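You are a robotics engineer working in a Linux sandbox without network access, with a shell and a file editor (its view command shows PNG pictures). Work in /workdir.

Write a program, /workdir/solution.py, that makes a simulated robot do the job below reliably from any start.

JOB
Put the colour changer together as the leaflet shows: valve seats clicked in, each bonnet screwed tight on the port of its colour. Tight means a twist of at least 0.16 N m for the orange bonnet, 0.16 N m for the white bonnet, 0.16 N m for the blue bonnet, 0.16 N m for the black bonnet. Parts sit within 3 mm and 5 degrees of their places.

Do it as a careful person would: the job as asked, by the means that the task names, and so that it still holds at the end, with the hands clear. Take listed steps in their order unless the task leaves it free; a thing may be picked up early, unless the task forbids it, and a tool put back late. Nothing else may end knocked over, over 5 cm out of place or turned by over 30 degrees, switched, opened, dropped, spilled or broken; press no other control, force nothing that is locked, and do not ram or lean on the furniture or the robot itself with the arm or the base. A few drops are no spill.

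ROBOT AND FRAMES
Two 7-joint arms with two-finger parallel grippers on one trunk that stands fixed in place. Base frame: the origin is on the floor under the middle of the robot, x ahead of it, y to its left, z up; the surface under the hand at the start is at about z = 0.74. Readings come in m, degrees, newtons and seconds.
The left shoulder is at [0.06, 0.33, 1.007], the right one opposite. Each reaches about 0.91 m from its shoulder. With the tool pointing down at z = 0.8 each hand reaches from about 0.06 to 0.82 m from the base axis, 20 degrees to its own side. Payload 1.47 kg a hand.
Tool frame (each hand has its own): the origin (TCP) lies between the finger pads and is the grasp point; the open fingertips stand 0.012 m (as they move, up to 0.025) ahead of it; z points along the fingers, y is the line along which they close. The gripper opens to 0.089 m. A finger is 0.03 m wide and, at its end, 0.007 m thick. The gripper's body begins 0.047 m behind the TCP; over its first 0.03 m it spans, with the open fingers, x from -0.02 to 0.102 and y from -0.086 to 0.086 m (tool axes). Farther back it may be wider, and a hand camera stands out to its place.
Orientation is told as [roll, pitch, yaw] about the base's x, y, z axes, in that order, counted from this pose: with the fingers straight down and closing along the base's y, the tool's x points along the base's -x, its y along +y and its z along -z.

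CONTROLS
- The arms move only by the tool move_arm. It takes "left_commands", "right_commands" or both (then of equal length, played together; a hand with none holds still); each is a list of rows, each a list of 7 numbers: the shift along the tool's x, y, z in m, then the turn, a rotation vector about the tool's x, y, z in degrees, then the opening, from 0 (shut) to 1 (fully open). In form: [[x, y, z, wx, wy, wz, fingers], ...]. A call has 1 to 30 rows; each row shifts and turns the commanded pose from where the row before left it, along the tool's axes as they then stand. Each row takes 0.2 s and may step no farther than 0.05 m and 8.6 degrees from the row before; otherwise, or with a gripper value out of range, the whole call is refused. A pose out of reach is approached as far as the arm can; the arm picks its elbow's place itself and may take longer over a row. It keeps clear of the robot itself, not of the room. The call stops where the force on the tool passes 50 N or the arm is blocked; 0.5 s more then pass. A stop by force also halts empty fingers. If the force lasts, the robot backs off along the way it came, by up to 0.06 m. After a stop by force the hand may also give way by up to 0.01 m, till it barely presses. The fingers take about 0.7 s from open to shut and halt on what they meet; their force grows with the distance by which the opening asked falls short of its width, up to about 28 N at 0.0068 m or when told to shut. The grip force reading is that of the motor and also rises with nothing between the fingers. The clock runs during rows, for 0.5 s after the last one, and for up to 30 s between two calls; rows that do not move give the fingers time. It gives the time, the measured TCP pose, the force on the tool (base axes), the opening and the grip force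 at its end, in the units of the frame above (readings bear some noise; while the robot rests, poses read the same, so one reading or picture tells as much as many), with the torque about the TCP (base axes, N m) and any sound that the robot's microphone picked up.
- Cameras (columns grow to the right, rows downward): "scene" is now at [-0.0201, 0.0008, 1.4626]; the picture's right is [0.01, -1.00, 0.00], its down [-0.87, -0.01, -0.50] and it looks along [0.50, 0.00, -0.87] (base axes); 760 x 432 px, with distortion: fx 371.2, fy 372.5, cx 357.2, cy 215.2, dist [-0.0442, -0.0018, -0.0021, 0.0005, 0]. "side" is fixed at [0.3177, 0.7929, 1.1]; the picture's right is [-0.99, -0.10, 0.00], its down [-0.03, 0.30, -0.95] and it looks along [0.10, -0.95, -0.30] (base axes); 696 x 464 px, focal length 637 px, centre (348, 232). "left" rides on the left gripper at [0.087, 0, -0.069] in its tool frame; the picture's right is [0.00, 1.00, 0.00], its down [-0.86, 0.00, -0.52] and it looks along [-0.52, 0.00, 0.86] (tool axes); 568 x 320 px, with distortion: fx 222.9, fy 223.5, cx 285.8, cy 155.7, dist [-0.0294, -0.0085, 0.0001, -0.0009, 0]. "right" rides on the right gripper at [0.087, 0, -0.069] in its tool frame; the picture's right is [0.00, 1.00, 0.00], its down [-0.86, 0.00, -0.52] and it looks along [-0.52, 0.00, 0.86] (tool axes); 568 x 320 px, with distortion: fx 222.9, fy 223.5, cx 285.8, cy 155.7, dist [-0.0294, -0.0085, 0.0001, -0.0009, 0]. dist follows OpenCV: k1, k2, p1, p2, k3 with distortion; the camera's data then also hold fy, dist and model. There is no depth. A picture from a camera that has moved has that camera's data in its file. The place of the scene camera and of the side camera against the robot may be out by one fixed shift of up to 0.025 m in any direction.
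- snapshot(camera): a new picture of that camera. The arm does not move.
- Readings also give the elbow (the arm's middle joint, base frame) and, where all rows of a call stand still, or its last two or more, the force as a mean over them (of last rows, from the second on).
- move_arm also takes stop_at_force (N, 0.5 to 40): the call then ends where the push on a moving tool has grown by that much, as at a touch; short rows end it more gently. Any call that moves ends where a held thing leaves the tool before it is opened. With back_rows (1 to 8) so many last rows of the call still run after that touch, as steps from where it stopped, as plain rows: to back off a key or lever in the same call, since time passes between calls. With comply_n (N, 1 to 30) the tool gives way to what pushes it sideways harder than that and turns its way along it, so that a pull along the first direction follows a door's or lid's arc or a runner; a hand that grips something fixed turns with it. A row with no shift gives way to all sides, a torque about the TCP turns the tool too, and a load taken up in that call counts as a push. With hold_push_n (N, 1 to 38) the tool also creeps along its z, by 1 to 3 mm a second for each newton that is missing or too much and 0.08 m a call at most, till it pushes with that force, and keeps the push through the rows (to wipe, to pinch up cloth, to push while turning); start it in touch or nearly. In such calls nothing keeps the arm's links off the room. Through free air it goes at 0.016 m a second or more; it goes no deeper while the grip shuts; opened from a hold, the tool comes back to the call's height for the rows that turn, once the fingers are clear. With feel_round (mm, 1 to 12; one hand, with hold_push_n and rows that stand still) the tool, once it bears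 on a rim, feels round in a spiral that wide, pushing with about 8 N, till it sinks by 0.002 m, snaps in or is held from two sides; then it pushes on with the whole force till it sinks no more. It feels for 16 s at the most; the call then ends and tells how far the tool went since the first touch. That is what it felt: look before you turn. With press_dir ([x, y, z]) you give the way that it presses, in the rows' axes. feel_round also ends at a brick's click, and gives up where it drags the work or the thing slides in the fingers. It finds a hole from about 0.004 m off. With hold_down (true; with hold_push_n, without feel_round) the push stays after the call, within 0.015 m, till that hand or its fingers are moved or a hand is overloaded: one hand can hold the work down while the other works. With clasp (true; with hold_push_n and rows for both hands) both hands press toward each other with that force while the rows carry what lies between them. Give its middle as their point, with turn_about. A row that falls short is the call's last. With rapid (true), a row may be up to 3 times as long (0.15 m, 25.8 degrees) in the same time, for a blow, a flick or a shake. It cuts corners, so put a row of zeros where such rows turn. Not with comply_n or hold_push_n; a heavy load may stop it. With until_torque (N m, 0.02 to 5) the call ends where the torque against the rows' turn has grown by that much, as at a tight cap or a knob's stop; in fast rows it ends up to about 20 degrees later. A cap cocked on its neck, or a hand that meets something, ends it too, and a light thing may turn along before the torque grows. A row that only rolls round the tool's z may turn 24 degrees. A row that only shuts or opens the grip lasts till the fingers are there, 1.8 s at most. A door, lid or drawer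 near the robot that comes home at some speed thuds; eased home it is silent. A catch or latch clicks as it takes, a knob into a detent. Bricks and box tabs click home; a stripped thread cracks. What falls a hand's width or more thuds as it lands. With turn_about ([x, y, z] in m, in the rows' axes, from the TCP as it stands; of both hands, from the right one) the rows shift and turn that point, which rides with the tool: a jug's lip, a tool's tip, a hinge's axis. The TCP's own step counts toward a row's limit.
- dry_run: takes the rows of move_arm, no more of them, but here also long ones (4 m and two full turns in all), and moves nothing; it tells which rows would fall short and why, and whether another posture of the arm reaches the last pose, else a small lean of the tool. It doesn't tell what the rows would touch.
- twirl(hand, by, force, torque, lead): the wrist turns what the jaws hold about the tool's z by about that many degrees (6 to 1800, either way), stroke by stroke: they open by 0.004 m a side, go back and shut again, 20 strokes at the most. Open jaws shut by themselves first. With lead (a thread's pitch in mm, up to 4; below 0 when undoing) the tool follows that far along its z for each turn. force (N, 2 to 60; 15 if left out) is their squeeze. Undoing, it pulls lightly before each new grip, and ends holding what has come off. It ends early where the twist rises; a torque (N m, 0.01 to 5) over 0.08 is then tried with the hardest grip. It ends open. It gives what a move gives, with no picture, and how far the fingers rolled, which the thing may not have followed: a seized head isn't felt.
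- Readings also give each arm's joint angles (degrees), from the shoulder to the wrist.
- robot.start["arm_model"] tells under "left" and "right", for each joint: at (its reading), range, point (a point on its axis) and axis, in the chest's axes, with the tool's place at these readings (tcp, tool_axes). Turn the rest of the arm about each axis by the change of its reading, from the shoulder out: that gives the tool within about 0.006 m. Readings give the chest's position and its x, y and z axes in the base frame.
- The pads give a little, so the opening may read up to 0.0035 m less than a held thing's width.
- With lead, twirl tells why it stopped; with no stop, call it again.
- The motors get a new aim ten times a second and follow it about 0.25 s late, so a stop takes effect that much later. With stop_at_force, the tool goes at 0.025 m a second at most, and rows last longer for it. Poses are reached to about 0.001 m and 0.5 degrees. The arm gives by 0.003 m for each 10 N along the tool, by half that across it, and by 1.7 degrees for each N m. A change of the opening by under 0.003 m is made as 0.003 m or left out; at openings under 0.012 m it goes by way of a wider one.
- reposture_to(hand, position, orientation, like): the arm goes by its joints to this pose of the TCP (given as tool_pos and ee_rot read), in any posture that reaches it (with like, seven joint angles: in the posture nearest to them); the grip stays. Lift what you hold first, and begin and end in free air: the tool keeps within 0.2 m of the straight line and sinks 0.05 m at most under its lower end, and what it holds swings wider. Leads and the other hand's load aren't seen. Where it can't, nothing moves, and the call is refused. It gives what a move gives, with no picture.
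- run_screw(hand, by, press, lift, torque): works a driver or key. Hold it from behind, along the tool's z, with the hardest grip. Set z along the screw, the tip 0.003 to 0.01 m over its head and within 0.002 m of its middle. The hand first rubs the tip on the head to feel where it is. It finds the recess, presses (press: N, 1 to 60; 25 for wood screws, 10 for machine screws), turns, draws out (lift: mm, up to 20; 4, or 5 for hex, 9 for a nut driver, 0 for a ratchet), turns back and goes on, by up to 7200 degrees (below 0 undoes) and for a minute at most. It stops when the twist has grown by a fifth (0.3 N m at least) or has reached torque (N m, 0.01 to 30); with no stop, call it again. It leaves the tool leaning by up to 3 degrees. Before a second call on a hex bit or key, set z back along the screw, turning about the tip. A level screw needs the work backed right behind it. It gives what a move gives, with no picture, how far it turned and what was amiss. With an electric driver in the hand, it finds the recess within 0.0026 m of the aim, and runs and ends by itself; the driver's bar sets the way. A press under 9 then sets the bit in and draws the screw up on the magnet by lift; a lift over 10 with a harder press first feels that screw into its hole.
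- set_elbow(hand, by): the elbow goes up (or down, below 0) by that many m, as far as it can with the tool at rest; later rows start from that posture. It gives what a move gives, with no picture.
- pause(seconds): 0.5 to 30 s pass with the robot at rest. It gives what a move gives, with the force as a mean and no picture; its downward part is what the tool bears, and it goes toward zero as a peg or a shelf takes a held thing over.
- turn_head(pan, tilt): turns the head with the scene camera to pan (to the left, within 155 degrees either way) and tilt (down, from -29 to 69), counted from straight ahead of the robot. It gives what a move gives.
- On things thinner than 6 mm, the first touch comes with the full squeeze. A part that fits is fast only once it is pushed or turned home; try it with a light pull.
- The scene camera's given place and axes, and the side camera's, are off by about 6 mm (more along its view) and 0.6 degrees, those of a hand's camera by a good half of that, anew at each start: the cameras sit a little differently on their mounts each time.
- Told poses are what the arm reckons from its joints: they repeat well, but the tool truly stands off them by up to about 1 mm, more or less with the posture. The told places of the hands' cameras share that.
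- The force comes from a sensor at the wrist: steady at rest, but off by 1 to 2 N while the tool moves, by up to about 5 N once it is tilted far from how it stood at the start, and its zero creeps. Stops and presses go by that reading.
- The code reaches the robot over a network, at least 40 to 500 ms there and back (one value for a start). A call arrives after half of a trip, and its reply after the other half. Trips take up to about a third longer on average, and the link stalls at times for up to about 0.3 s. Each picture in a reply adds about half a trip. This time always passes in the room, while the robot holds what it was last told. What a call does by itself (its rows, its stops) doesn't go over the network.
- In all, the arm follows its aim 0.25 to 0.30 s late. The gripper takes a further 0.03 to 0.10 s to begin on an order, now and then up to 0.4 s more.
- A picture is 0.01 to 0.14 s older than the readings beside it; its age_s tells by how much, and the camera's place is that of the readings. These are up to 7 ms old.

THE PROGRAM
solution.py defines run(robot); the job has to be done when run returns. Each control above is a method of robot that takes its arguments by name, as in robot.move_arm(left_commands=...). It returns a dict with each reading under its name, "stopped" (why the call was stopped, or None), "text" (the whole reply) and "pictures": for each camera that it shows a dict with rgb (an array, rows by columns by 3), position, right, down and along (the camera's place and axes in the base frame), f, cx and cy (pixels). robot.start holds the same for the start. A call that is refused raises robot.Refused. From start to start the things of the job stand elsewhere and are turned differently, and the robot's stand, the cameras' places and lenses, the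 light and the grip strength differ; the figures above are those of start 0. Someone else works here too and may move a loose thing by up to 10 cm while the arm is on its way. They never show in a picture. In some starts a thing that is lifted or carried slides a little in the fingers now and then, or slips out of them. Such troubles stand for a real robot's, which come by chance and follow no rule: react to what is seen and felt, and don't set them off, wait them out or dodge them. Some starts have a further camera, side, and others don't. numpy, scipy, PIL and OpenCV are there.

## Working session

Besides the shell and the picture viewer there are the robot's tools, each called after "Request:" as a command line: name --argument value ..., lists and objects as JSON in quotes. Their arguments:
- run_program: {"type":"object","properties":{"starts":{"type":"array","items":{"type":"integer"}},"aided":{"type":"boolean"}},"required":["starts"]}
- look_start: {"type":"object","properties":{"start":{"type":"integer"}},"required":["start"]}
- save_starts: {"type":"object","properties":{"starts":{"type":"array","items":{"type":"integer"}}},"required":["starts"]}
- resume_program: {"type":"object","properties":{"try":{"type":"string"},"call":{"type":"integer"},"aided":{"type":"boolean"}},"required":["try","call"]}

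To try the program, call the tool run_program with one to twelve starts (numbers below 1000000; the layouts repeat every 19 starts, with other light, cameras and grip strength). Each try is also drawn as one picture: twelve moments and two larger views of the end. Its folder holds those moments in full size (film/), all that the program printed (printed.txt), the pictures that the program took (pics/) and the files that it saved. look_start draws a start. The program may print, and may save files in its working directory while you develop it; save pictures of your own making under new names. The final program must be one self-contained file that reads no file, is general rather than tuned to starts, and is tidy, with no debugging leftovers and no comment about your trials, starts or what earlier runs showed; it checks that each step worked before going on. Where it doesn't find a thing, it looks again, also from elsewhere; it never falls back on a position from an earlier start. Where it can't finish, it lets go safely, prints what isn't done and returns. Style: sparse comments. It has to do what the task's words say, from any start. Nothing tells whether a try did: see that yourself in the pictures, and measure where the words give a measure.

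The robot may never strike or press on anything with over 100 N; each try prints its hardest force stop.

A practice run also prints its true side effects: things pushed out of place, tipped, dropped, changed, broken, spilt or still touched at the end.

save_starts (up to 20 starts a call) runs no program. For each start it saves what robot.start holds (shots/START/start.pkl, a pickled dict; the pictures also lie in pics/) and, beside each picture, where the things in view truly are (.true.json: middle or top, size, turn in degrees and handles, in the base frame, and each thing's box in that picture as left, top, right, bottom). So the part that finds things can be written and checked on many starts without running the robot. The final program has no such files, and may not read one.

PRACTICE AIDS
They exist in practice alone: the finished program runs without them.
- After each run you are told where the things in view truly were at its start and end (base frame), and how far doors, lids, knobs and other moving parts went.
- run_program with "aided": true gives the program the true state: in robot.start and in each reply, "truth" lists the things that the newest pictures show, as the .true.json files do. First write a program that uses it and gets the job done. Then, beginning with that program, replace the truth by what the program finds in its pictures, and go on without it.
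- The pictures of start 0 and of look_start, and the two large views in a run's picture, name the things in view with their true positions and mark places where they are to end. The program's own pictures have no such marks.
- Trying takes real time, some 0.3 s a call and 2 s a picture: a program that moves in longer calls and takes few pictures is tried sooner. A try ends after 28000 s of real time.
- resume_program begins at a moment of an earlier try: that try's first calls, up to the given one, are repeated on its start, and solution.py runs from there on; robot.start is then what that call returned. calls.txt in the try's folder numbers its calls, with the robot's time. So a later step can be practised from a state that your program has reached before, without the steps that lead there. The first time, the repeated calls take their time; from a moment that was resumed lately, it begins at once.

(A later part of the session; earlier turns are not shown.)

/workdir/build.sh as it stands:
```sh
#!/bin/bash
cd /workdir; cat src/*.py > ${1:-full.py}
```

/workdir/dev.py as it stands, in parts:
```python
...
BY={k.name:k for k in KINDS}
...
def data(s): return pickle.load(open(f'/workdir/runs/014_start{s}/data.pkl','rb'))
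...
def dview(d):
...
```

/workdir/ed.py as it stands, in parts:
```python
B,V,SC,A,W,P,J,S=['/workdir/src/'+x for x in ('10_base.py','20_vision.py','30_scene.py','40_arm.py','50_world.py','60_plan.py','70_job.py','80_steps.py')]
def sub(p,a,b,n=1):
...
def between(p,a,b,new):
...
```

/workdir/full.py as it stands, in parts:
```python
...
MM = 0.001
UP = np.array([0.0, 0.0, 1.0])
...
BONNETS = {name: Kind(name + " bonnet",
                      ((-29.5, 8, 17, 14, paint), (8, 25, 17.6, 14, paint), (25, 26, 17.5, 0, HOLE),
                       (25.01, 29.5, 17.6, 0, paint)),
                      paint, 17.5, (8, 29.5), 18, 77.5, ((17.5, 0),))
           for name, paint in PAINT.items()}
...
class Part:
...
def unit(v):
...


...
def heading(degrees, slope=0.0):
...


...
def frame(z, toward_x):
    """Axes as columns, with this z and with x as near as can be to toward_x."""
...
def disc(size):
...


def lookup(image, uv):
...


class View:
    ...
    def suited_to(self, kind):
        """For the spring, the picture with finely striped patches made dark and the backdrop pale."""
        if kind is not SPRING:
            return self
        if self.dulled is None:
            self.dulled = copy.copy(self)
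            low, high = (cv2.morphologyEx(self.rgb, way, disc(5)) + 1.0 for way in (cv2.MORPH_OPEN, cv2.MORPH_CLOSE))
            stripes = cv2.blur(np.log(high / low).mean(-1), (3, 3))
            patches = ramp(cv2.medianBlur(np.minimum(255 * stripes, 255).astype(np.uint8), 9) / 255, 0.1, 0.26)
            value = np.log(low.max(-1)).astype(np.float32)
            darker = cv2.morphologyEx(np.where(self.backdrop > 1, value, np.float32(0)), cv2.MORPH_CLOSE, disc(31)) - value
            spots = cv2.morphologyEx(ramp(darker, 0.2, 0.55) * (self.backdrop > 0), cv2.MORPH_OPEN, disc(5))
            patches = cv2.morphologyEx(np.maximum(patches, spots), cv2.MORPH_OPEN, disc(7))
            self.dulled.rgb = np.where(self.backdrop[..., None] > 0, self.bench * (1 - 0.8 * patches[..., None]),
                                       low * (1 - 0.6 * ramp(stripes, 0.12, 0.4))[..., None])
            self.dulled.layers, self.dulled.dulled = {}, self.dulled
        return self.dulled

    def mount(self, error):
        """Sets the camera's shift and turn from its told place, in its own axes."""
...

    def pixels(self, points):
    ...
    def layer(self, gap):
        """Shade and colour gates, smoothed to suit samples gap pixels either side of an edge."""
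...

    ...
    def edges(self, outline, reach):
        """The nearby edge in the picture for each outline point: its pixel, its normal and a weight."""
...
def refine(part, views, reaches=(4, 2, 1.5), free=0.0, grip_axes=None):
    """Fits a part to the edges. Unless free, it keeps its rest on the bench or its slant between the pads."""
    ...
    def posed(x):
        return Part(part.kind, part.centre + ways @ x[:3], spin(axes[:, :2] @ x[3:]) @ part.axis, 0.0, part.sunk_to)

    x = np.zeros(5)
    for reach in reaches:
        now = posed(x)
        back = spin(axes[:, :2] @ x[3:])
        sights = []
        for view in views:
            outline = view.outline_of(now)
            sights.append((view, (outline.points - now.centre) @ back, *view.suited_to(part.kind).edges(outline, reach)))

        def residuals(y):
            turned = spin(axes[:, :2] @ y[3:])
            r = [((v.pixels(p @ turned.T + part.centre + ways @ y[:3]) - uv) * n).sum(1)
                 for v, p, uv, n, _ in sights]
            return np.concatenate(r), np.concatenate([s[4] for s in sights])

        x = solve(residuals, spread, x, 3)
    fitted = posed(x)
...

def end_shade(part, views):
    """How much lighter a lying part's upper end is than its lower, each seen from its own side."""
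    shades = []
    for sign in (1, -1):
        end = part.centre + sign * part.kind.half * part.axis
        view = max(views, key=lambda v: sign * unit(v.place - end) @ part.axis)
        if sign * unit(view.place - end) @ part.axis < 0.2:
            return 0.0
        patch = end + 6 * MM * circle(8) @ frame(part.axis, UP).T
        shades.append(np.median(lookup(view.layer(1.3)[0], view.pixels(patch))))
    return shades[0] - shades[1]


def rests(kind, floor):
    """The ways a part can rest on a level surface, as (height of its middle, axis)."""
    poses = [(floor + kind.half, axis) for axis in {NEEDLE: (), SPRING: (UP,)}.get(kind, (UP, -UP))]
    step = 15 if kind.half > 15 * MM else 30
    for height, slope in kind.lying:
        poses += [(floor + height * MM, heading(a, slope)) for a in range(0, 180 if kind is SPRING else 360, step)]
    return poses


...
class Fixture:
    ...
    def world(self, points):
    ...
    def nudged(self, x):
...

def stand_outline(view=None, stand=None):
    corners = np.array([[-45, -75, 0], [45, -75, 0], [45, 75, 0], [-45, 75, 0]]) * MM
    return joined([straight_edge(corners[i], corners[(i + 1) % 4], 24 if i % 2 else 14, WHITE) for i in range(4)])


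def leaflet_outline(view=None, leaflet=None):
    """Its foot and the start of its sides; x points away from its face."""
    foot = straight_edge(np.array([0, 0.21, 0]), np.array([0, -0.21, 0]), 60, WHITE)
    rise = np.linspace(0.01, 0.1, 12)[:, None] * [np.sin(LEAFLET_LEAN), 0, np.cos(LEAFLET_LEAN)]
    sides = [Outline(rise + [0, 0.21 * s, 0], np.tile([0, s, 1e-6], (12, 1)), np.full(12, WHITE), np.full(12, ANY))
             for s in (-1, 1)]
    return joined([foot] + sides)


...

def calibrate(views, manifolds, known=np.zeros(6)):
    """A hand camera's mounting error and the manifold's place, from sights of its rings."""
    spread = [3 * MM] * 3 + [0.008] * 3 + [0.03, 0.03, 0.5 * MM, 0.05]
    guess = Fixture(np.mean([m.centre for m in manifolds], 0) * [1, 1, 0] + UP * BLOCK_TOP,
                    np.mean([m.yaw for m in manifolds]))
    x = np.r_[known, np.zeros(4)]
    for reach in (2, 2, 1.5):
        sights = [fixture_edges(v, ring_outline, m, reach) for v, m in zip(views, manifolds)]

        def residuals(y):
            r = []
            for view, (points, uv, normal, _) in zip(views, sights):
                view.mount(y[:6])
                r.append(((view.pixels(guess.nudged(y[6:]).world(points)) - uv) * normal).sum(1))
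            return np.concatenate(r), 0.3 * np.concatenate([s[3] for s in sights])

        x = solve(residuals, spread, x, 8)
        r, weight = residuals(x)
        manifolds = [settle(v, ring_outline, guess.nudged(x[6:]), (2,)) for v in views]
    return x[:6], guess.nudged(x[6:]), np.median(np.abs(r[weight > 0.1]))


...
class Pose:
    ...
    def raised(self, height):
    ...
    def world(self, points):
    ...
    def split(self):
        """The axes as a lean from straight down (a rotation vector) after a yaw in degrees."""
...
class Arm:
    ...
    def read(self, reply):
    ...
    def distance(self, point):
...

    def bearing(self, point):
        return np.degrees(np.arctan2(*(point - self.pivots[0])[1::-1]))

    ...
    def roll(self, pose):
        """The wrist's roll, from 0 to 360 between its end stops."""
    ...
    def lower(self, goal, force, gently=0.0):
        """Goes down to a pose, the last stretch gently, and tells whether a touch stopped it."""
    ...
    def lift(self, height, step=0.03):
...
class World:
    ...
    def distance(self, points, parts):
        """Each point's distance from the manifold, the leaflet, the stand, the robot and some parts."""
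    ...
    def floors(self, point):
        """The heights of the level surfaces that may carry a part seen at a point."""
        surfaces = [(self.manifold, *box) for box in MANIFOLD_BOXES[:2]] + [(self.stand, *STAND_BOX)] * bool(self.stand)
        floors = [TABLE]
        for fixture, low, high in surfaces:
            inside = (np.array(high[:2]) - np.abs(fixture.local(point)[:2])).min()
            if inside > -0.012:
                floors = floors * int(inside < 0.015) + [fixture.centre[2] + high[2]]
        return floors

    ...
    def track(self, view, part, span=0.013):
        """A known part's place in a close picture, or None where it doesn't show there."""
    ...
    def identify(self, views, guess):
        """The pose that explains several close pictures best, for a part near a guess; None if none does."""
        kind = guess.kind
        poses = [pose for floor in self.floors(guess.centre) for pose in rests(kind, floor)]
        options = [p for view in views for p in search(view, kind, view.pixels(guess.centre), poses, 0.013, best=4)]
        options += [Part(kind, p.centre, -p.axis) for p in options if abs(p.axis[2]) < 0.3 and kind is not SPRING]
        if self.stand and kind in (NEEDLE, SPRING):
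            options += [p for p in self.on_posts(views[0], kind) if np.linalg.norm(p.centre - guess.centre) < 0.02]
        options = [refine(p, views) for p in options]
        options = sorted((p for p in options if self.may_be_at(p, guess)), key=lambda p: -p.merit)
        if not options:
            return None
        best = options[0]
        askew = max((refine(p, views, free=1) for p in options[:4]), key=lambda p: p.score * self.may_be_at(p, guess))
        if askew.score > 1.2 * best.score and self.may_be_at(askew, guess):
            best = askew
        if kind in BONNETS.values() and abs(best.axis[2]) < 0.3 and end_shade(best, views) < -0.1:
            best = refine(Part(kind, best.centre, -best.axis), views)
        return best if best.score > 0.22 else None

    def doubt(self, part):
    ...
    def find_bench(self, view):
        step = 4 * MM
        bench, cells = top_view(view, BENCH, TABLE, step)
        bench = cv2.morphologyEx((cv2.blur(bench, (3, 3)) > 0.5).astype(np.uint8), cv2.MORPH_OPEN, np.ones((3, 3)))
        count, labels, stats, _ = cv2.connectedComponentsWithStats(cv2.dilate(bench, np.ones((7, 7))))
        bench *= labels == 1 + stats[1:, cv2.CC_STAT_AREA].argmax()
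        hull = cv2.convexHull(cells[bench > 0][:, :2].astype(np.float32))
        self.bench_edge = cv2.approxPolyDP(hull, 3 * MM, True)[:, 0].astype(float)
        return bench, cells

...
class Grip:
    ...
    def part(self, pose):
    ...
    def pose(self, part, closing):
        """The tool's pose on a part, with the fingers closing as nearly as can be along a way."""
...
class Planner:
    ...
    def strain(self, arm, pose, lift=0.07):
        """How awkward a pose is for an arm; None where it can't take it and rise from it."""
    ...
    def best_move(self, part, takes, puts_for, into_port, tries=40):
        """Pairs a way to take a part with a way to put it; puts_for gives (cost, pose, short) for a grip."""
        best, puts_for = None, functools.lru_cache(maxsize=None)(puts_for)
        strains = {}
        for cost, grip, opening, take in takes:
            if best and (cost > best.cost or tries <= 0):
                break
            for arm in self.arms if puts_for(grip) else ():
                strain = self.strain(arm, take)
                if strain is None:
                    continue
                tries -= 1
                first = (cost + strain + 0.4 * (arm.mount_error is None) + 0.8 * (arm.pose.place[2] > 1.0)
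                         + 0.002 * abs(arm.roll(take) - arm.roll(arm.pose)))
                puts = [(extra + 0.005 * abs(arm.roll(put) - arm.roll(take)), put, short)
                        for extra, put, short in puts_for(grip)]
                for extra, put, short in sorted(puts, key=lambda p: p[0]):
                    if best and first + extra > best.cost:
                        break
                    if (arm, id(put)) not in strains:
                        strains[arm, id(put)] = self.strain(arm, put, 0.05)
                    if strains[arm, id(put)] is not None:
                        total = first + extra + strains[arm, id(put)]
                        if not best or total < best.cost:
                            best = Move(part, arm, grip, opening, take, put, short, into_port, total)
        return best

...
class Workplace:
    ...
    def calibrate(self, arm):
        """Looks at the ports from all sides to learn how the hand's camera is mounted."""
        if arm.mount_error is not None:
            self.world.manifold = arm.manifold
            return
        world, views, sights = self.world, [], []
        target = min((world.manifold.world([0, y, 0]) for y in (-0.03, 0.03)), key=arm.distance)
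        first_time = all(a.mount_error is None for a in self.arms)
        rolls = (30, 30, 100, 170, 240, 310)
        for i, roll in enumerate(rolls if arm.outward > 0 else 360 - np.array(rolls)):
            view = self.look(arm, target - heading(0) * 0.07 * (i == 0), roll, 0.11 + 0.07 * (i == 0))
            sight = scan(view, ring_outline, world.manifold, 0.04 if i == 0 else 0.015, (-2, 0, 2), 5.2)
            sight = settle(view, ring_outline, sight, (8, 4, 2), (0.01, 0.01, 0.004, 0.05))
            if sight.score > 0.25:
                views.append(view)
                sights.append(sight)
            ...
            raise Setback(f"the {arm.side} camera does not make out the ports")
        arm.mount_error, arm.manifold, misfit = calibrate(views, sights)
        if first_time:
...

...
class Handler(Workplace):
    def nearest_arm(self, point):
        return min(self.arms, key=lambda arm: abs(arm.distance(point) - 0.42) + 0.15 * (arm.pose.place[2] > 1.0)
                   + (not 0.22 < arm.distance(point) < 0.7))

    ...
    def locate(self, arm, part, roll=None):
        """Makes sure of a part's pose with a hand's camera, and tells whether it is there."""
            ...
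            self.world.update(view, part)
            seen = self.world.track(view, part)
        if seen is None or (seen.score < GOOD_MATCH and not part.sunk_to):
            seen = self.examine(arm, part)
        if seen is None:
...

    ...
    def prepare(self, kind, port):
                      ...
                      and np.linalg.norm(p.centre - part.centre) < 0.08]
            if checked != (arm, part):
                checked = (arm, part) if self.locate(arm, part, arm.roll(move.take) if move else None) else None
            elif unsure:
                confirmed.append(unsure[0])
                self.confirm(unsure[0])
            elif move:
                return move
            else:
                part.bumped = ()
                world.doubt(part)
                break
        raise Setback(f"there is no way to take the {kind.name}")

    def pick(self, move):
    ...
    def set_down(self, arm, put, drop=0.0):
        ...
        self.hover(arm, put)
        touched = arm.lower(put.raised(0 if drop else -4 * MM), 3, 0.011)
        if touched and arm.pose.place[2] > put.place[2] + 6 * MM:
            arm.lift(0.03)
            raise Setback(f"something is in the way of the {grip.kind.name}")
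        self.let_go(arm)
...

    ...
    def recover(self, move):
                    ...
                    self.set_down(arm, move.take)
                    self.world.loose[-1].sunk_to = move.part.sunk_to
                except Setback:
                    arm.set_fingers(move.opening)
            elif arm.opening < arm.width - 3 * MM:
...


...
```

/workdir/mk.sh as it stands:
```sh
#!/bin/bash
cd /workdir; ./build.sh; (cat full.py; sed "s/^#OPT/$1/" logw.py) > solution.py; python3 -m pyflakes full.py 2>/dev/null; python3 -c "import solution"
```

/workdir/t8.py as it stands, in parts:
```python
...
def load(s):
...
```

View /workdir/v/a.png

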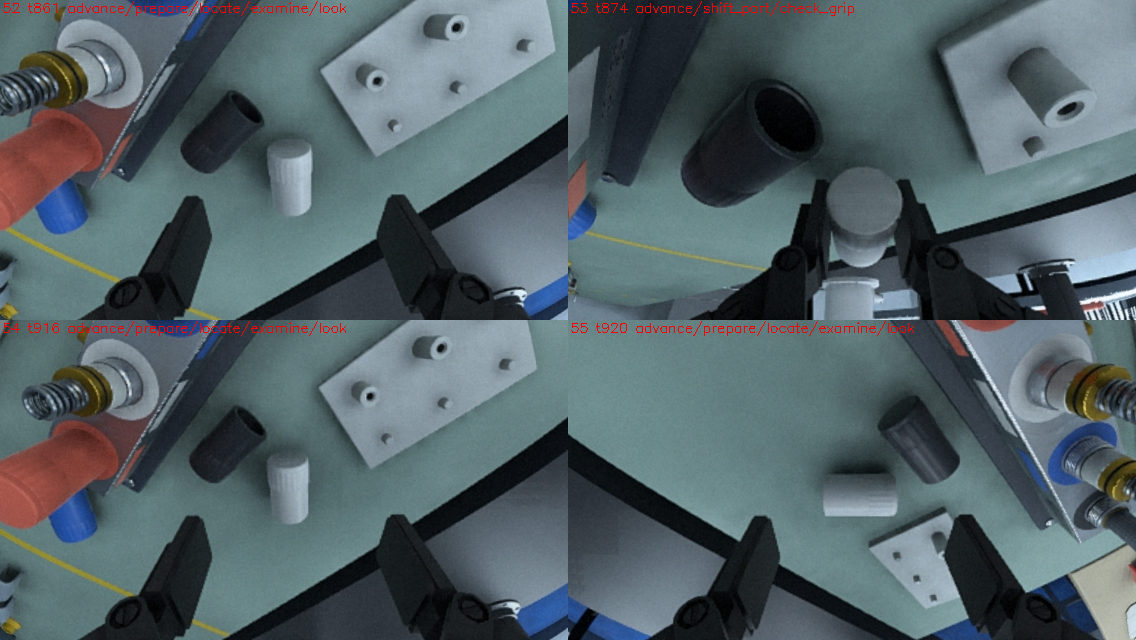

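```bash
cd /workdir && cat ed.py && cat > /tmp/e1.py <<'E'
import sys; sys.path.insert(0,'/workdir')
from ed import *
between(V,'def end_shade(part, views):','def rests(kind, floor):','''def openness(part, sign, views):
    """Above 0 where a bonnet's end shows a light rim round a bore, below 0 where it is even, else 0."""
    end = part.centre + sign * part.kind.half * part.axis
    view = max(views, key=lambda v: sign * unit(v.place - end) @ part.axis)
    if sign * unit(view.place - end) @ part.axis < 0.2:
        return 0.0
    flanks = np.array([heading(a) for a in range(-85, 86, 10) if abs(a) > 40]) @ frame(part.axis, UP).T
    bore, rim = (lookup(view.layer(1.3)[0], view.pixels(end + r * MM * flanks)).mean(-1) for r in (11, 15.4))
    return np.median(rim - bore) - (0.18 if abs(part.axis[2]) < 0.7 else 0.3)


def right_way_round(part, views):
    """A bonnet's outline is nearly the same both ways round, so its ends decide."""
    if part.kind in BONNETS.values() and openness(part, 1, views) > openness(part, -1, views):
        return refine(Part(part.kind, part.centre, -part.axis), views)
    return part


''')
sub(W,'''        if kind in BONNETS.values() and abs(best.axis[2]) < 0.3 and end_shade(best, views) < -0.1:
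            best = refine(Part(kind, best.centre, -best.axis), views)
        return best if best.score > 0.22 else None''','''        return right_way_round(best, views) if best.score > 0.22 else None''')
sub(S,'''            seen = self.world.track(view, part)
''','''            seen = self.world.track(view, part)
            seen = seen and right_way_round(seen, [view])
''')
sub(P,'''                strain = self.strain(arm, take)
''','''                strain = self.strain(arm, take) if arm.can_look_at(part.centre) else None
''')
sub(A,'''    def bearing(self, point):''','''    def can_look_at(self, point):
        return 0.19 < self.distance(point) < 0.71

    def bearing(self, point):''')
sub(S,'''                   + (not 0.22 < arm.distance(point) < 0.7))''','''                   + (not arm.can_look_at(point)))''')
sub(S,'''            if checked != (arm, part):
                checked = (arm, part) if self.locate(arm, part, arm.roll(move.take) if move else None) else None
''','''            if checked != (arm, part):
                try:
                    checked = (arm, part) if self.locate(arm, part, move and arm.roll(move.take)) else None
                except Setback:
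                    arm.barred += [move.take] if move else []
                    raise
''')
sub(S,'''                part.bumped = ()
                world.doubt(part)
''','''                part.bumped = ()
                world.doubt(part)
                for arm in self.arms:
                    arm.barred = []
''')
sub(S,'''        touched = arm.lower(put.raised(0 if drop else -4 * MM), 3, 0.011)
        if touched and arm.pose.place[2] > put.place[2] + 6 * MM:
            arm.lift(0.03)
''','''        for force in (3, 4):
            if not arm.lower(put.raised(0 if drop else -4 * MM), force, 0.011) or arm.pose.place[2] < put.place[2] + 6 * MM:
                break
        else:
            arm.lift(0.03)
''')
sub(S,'''                    self.world.loose[-1].sunk_to = move.part.sunk_to
''','''                    self.world.loose[-1].sunk_to = move.part.sunk_to
                    self.world.doubt(self.world.loose[-1])
''')
E
python3 /tmp/e1.py; sed -i '/end_shade/d' logw.py; cat > t22.py <<'E'
from t9 import *
S=pickle.load(open('v/ends.pkl','rb')); R=[]
for r,g,t,ds in S:
    views=[dview(d) for d in ds]; k=BY[t['name']]; c=np.array(t['centre'])
    a=refine(Part(k,c,-heading(t['yaw'])),views)
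    if a.score<.15: continue
    b=refine(Part(k,a.centre,-a.axis),views)
    R.append((openness(a,1,views),openness(a,-1,views),openness(b,-1,views),openness(b,1,views)))
R=np.array(R); print(np.sort(R[:,0])[-4:],np.sort(R[:,1])[:4],np.sort(R[:,2])[-4:],np.sort(R[:,3])[:4],np.sort(R[:,3]-R[:,2])[:4])
E
python3 t22.py
```

```text
B,V,SC,A,W,P,J,S=['/workdir/src/'+x for x in ('10_base.py','20_vision.py','30_scene.py','40_arm.py','50_world.py','60_plan.py','70_job.py','80_steps.py')]
def sub(p,a,b,n=1):
    s=open(p).read(); assert a in s,(p,a); open(p,'w').write(s.replace(a,b) if n==0 else s.replace(a,b,n))
def between(p,a,b,new):
    s=open(p).read(); i=s.index(a); j=s.index(b,i) if b else len(s); open(p,'w').write(s[:i]+new+s[j:])
[-0.0772 -0.0709 -0.06    0.    ] [0.0839 0.1025 0.2185 0.2372] [-0.0499 -0.0398 -0.0398  0.    ] [0.1187 0.1274 0.1368 0.1505] [0.2119 0.2175 0.2193 0.2464]
```

```bash
cd /workdir && grep -l crack runs/02*/log.txt; grep -h " tighten [TF]" runs/02[46]*/log.txt | python3 -c "
import sys,ast,numpy as np
L=[]
for l in sys.stdin:
    v=ast.literal_eval(l[l.index('['):]); L.append((max(v)-v[0],v[-3]-v[0],len(v),'True' in l))
L=np.array(L); print(len(L),np.percentile(L[:,1],[0,5,50,95,100]),L[:,3].min(),L[:,2].max())"
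python3 - <<'E'
import pickle,glob,numpy as np
R={}
for f in sorted(glob.glob('/workdir/runs/02[46]_start*/data.pkl')):
    D=pickle.load(open(f,'rb')); 
    W=pickle.loads(D[-1]['world']); last={}
    for d in D[-6:]:
        for t in d['truth'] or []:
            if t['centre'][2]>.79 and 'tilt' in t and any(k in t['name'] for k in('seat','needle','spring','strainer','bonnet')) and 'stand' not in t['name']:
                c=np.array(t['centre']); ys=min((-.04,.01,.06,.11),key=lambda a:abs(a-W['manifold'][0][1]))+np.array([.093,.031,-.031,-.093]); x=min((.488,.538,.588,.638),key=lambda a:abs(a-W['manifold'][0][0]))
                e=np.hypot(c[0]-x,np.abs(ys-c[1]).min())
                if e<.01: R.setdefault(t['name'].split()[-1],[]).append((e*1000,t['tilt']))
for k,v in R.items(): v=np.array(v); print(k,len(v),v[:,0].max().round(1),v[:,1].max(),np.percentile(v[:,1],[50,90]))
E
```

```text
73 [0.23 0.23 0.24 0.26 0.36] 1.0 16.0
needle 342 1.4 0.0 [0. 0.]
spring 336 2.2 0.0 [0. 0.]
strainer 108 1.0 0.0 [0. 0.]
seat 342 0.0 0.0 [0. 0.]
bonnet 312 0.0 0.0 [0. 0.]
```

```bash
cd /workdir && cat > /tmp/e2.py <<'E'
import sys; sys.path.insert(0,'/workdir')
from ed import *
between(V,'            darker = cv2.morphologyEx(np.where','            spots =','''            block_top = np.where(self.backdrop > 1, value, np.float32(0))
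            darker = cv2.morphologyEx(block_top, cv2.MORPH_CLOSE, disc(31)) - value
''')
sub(V,'''            sights.append((view, (outline.points - now.centre) @ back, *view.suited_to(part.kind).edges(outline, reach)))
''','''            edges = view.suited_to(part.kind).edges(outline, reach)
            sights.append((view, (outline.points - now.centre) @ back, *edges))
''')
sub(S,'''            if not arm.lower(put.raised(0 if drop else -4 * MM), force, 0.011) or arm.pose.place[2] < put.place[2] + 6 * MM:
                break
''','''            touched = arm.lower(put.raised(0 if drop else -4 * MM), force, 0.011)
            if not touched or arm.pose.place[2] < put.place[2] + 6 * MM:
                break
''')
sub(SC,'def calibrate(views, manifolds, known=np.zeros(6)):','def calibrate(views, manifolds):')
sub(SC,'x = np.r_[known, np.zeros(4)]','x = np.zeros(10)')
sub(SC,'''        r, weight = residuals(x)
''','''        residuals(x)
''')
sub(SC,'''    return x[:6], guess.nudged(x[6:]), np.median(np.abs(r[weight > 0.1]))''','''    return x[:6], guess.nudged(x[6:])''')
sub(SC,'''        residuals(x)
''','''        for view in views:
            view.mount(x[:6])
''')
sub(J,'arm.mount_error, arm.manifold, misfit = ','arm.mount_error, arm.manifold = ')
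E
python3 /tmp/e2.py; ./mk.sh; awk 'length>120{print FILENAME": "FNR": "length}' src/*.py; cat > unused.py <<'E'
import ast,re,sys
src=open('/workdir/full.py').read(); t=ast.parse(src)
names=set()
for n in ast.walk(t):
    if isinstance(n,(ast.FunctionDef,ast.ClassDef)): names.add(n.name)
    if isinstance(n,ast.Name) and isinstance(n.ctx,ast.Store): names.add(n.id)
    if isinstance(n,ast.Attribute) and isinstance(n.ctx,ast.Store): names.add(n.attr)
    if isinstance(n,ast.alias): names.add(n.asname or n.name)
loads={n.id for n in ast.walk(t) if isinstance(n,ast.Name) and isinstance(n.ctx,ast.Load)}|{n.attr for n in ast.walk(t) if isinstance(n,ast.Attribute) and isinstance(n.ctx,ast.Load)}
print('never read:',sorted(names-loads))
import builtins
print('undefined:',sorted({n.id for n in ast.walk(t) if isinstance(n,ast.Name) and isinstance(n.ctx,ast.Load)}-names-set(dir(builtins))-{a.arg for n in ast.walk(t) if isinstance(n,ast.arguments) for a in n.args+[n.vararg,n.kwarg] if a}-{n.name for n in ast.walk(t) if isinstance(n,ast.ExceptHandler)}))
for f in ast.walk(t):
    if isinstance(f,ast.FunctionDef):
        st={n.id for n in ast.walk(f) if isinstance(n,ast.Name) and isinstance(n.ctx,ast.Store)}|{a.arg for a in f.args.args}
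        ld={n.id for n in ast.walk(f) if isinstance(n,ast.Name) and isinstance(n.ctx,ast.Load)}
        u=st-ld-{'_','self'}
        if u: print(f.name,u)
E
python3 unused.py
```

```text
never read: ['_', 'run']
undefined: []
stand_outline {'stand', 'view'}
leaflet_outline {'leaflet', 'view'}
floors {'low'}
find_bench {'count'}
```

```bash
cd /workdir && cat > /tmp/e3.py <<'E'
import sys; sys.path.insert(0,'/workdir')
from ed import *
sub(W,'for fixture, low, high in surfaces:','for fixture, _, high in surfaces:')
sub(W,'count, labels, stats, _ =','_, labels, stats, _ =')
sub(SC,'def stand_outline(view=None, stand=None):','def stand_outline(*_):')
sub(SC,'def leaflet_outline(view=None, leaflet=None):','def leaflet_outline(*_):')
E
python3 /tmp/e3.py; ./mk.sh; python3 unused.py
```

```text
never read: ['_', 'run']
undefined: []
```

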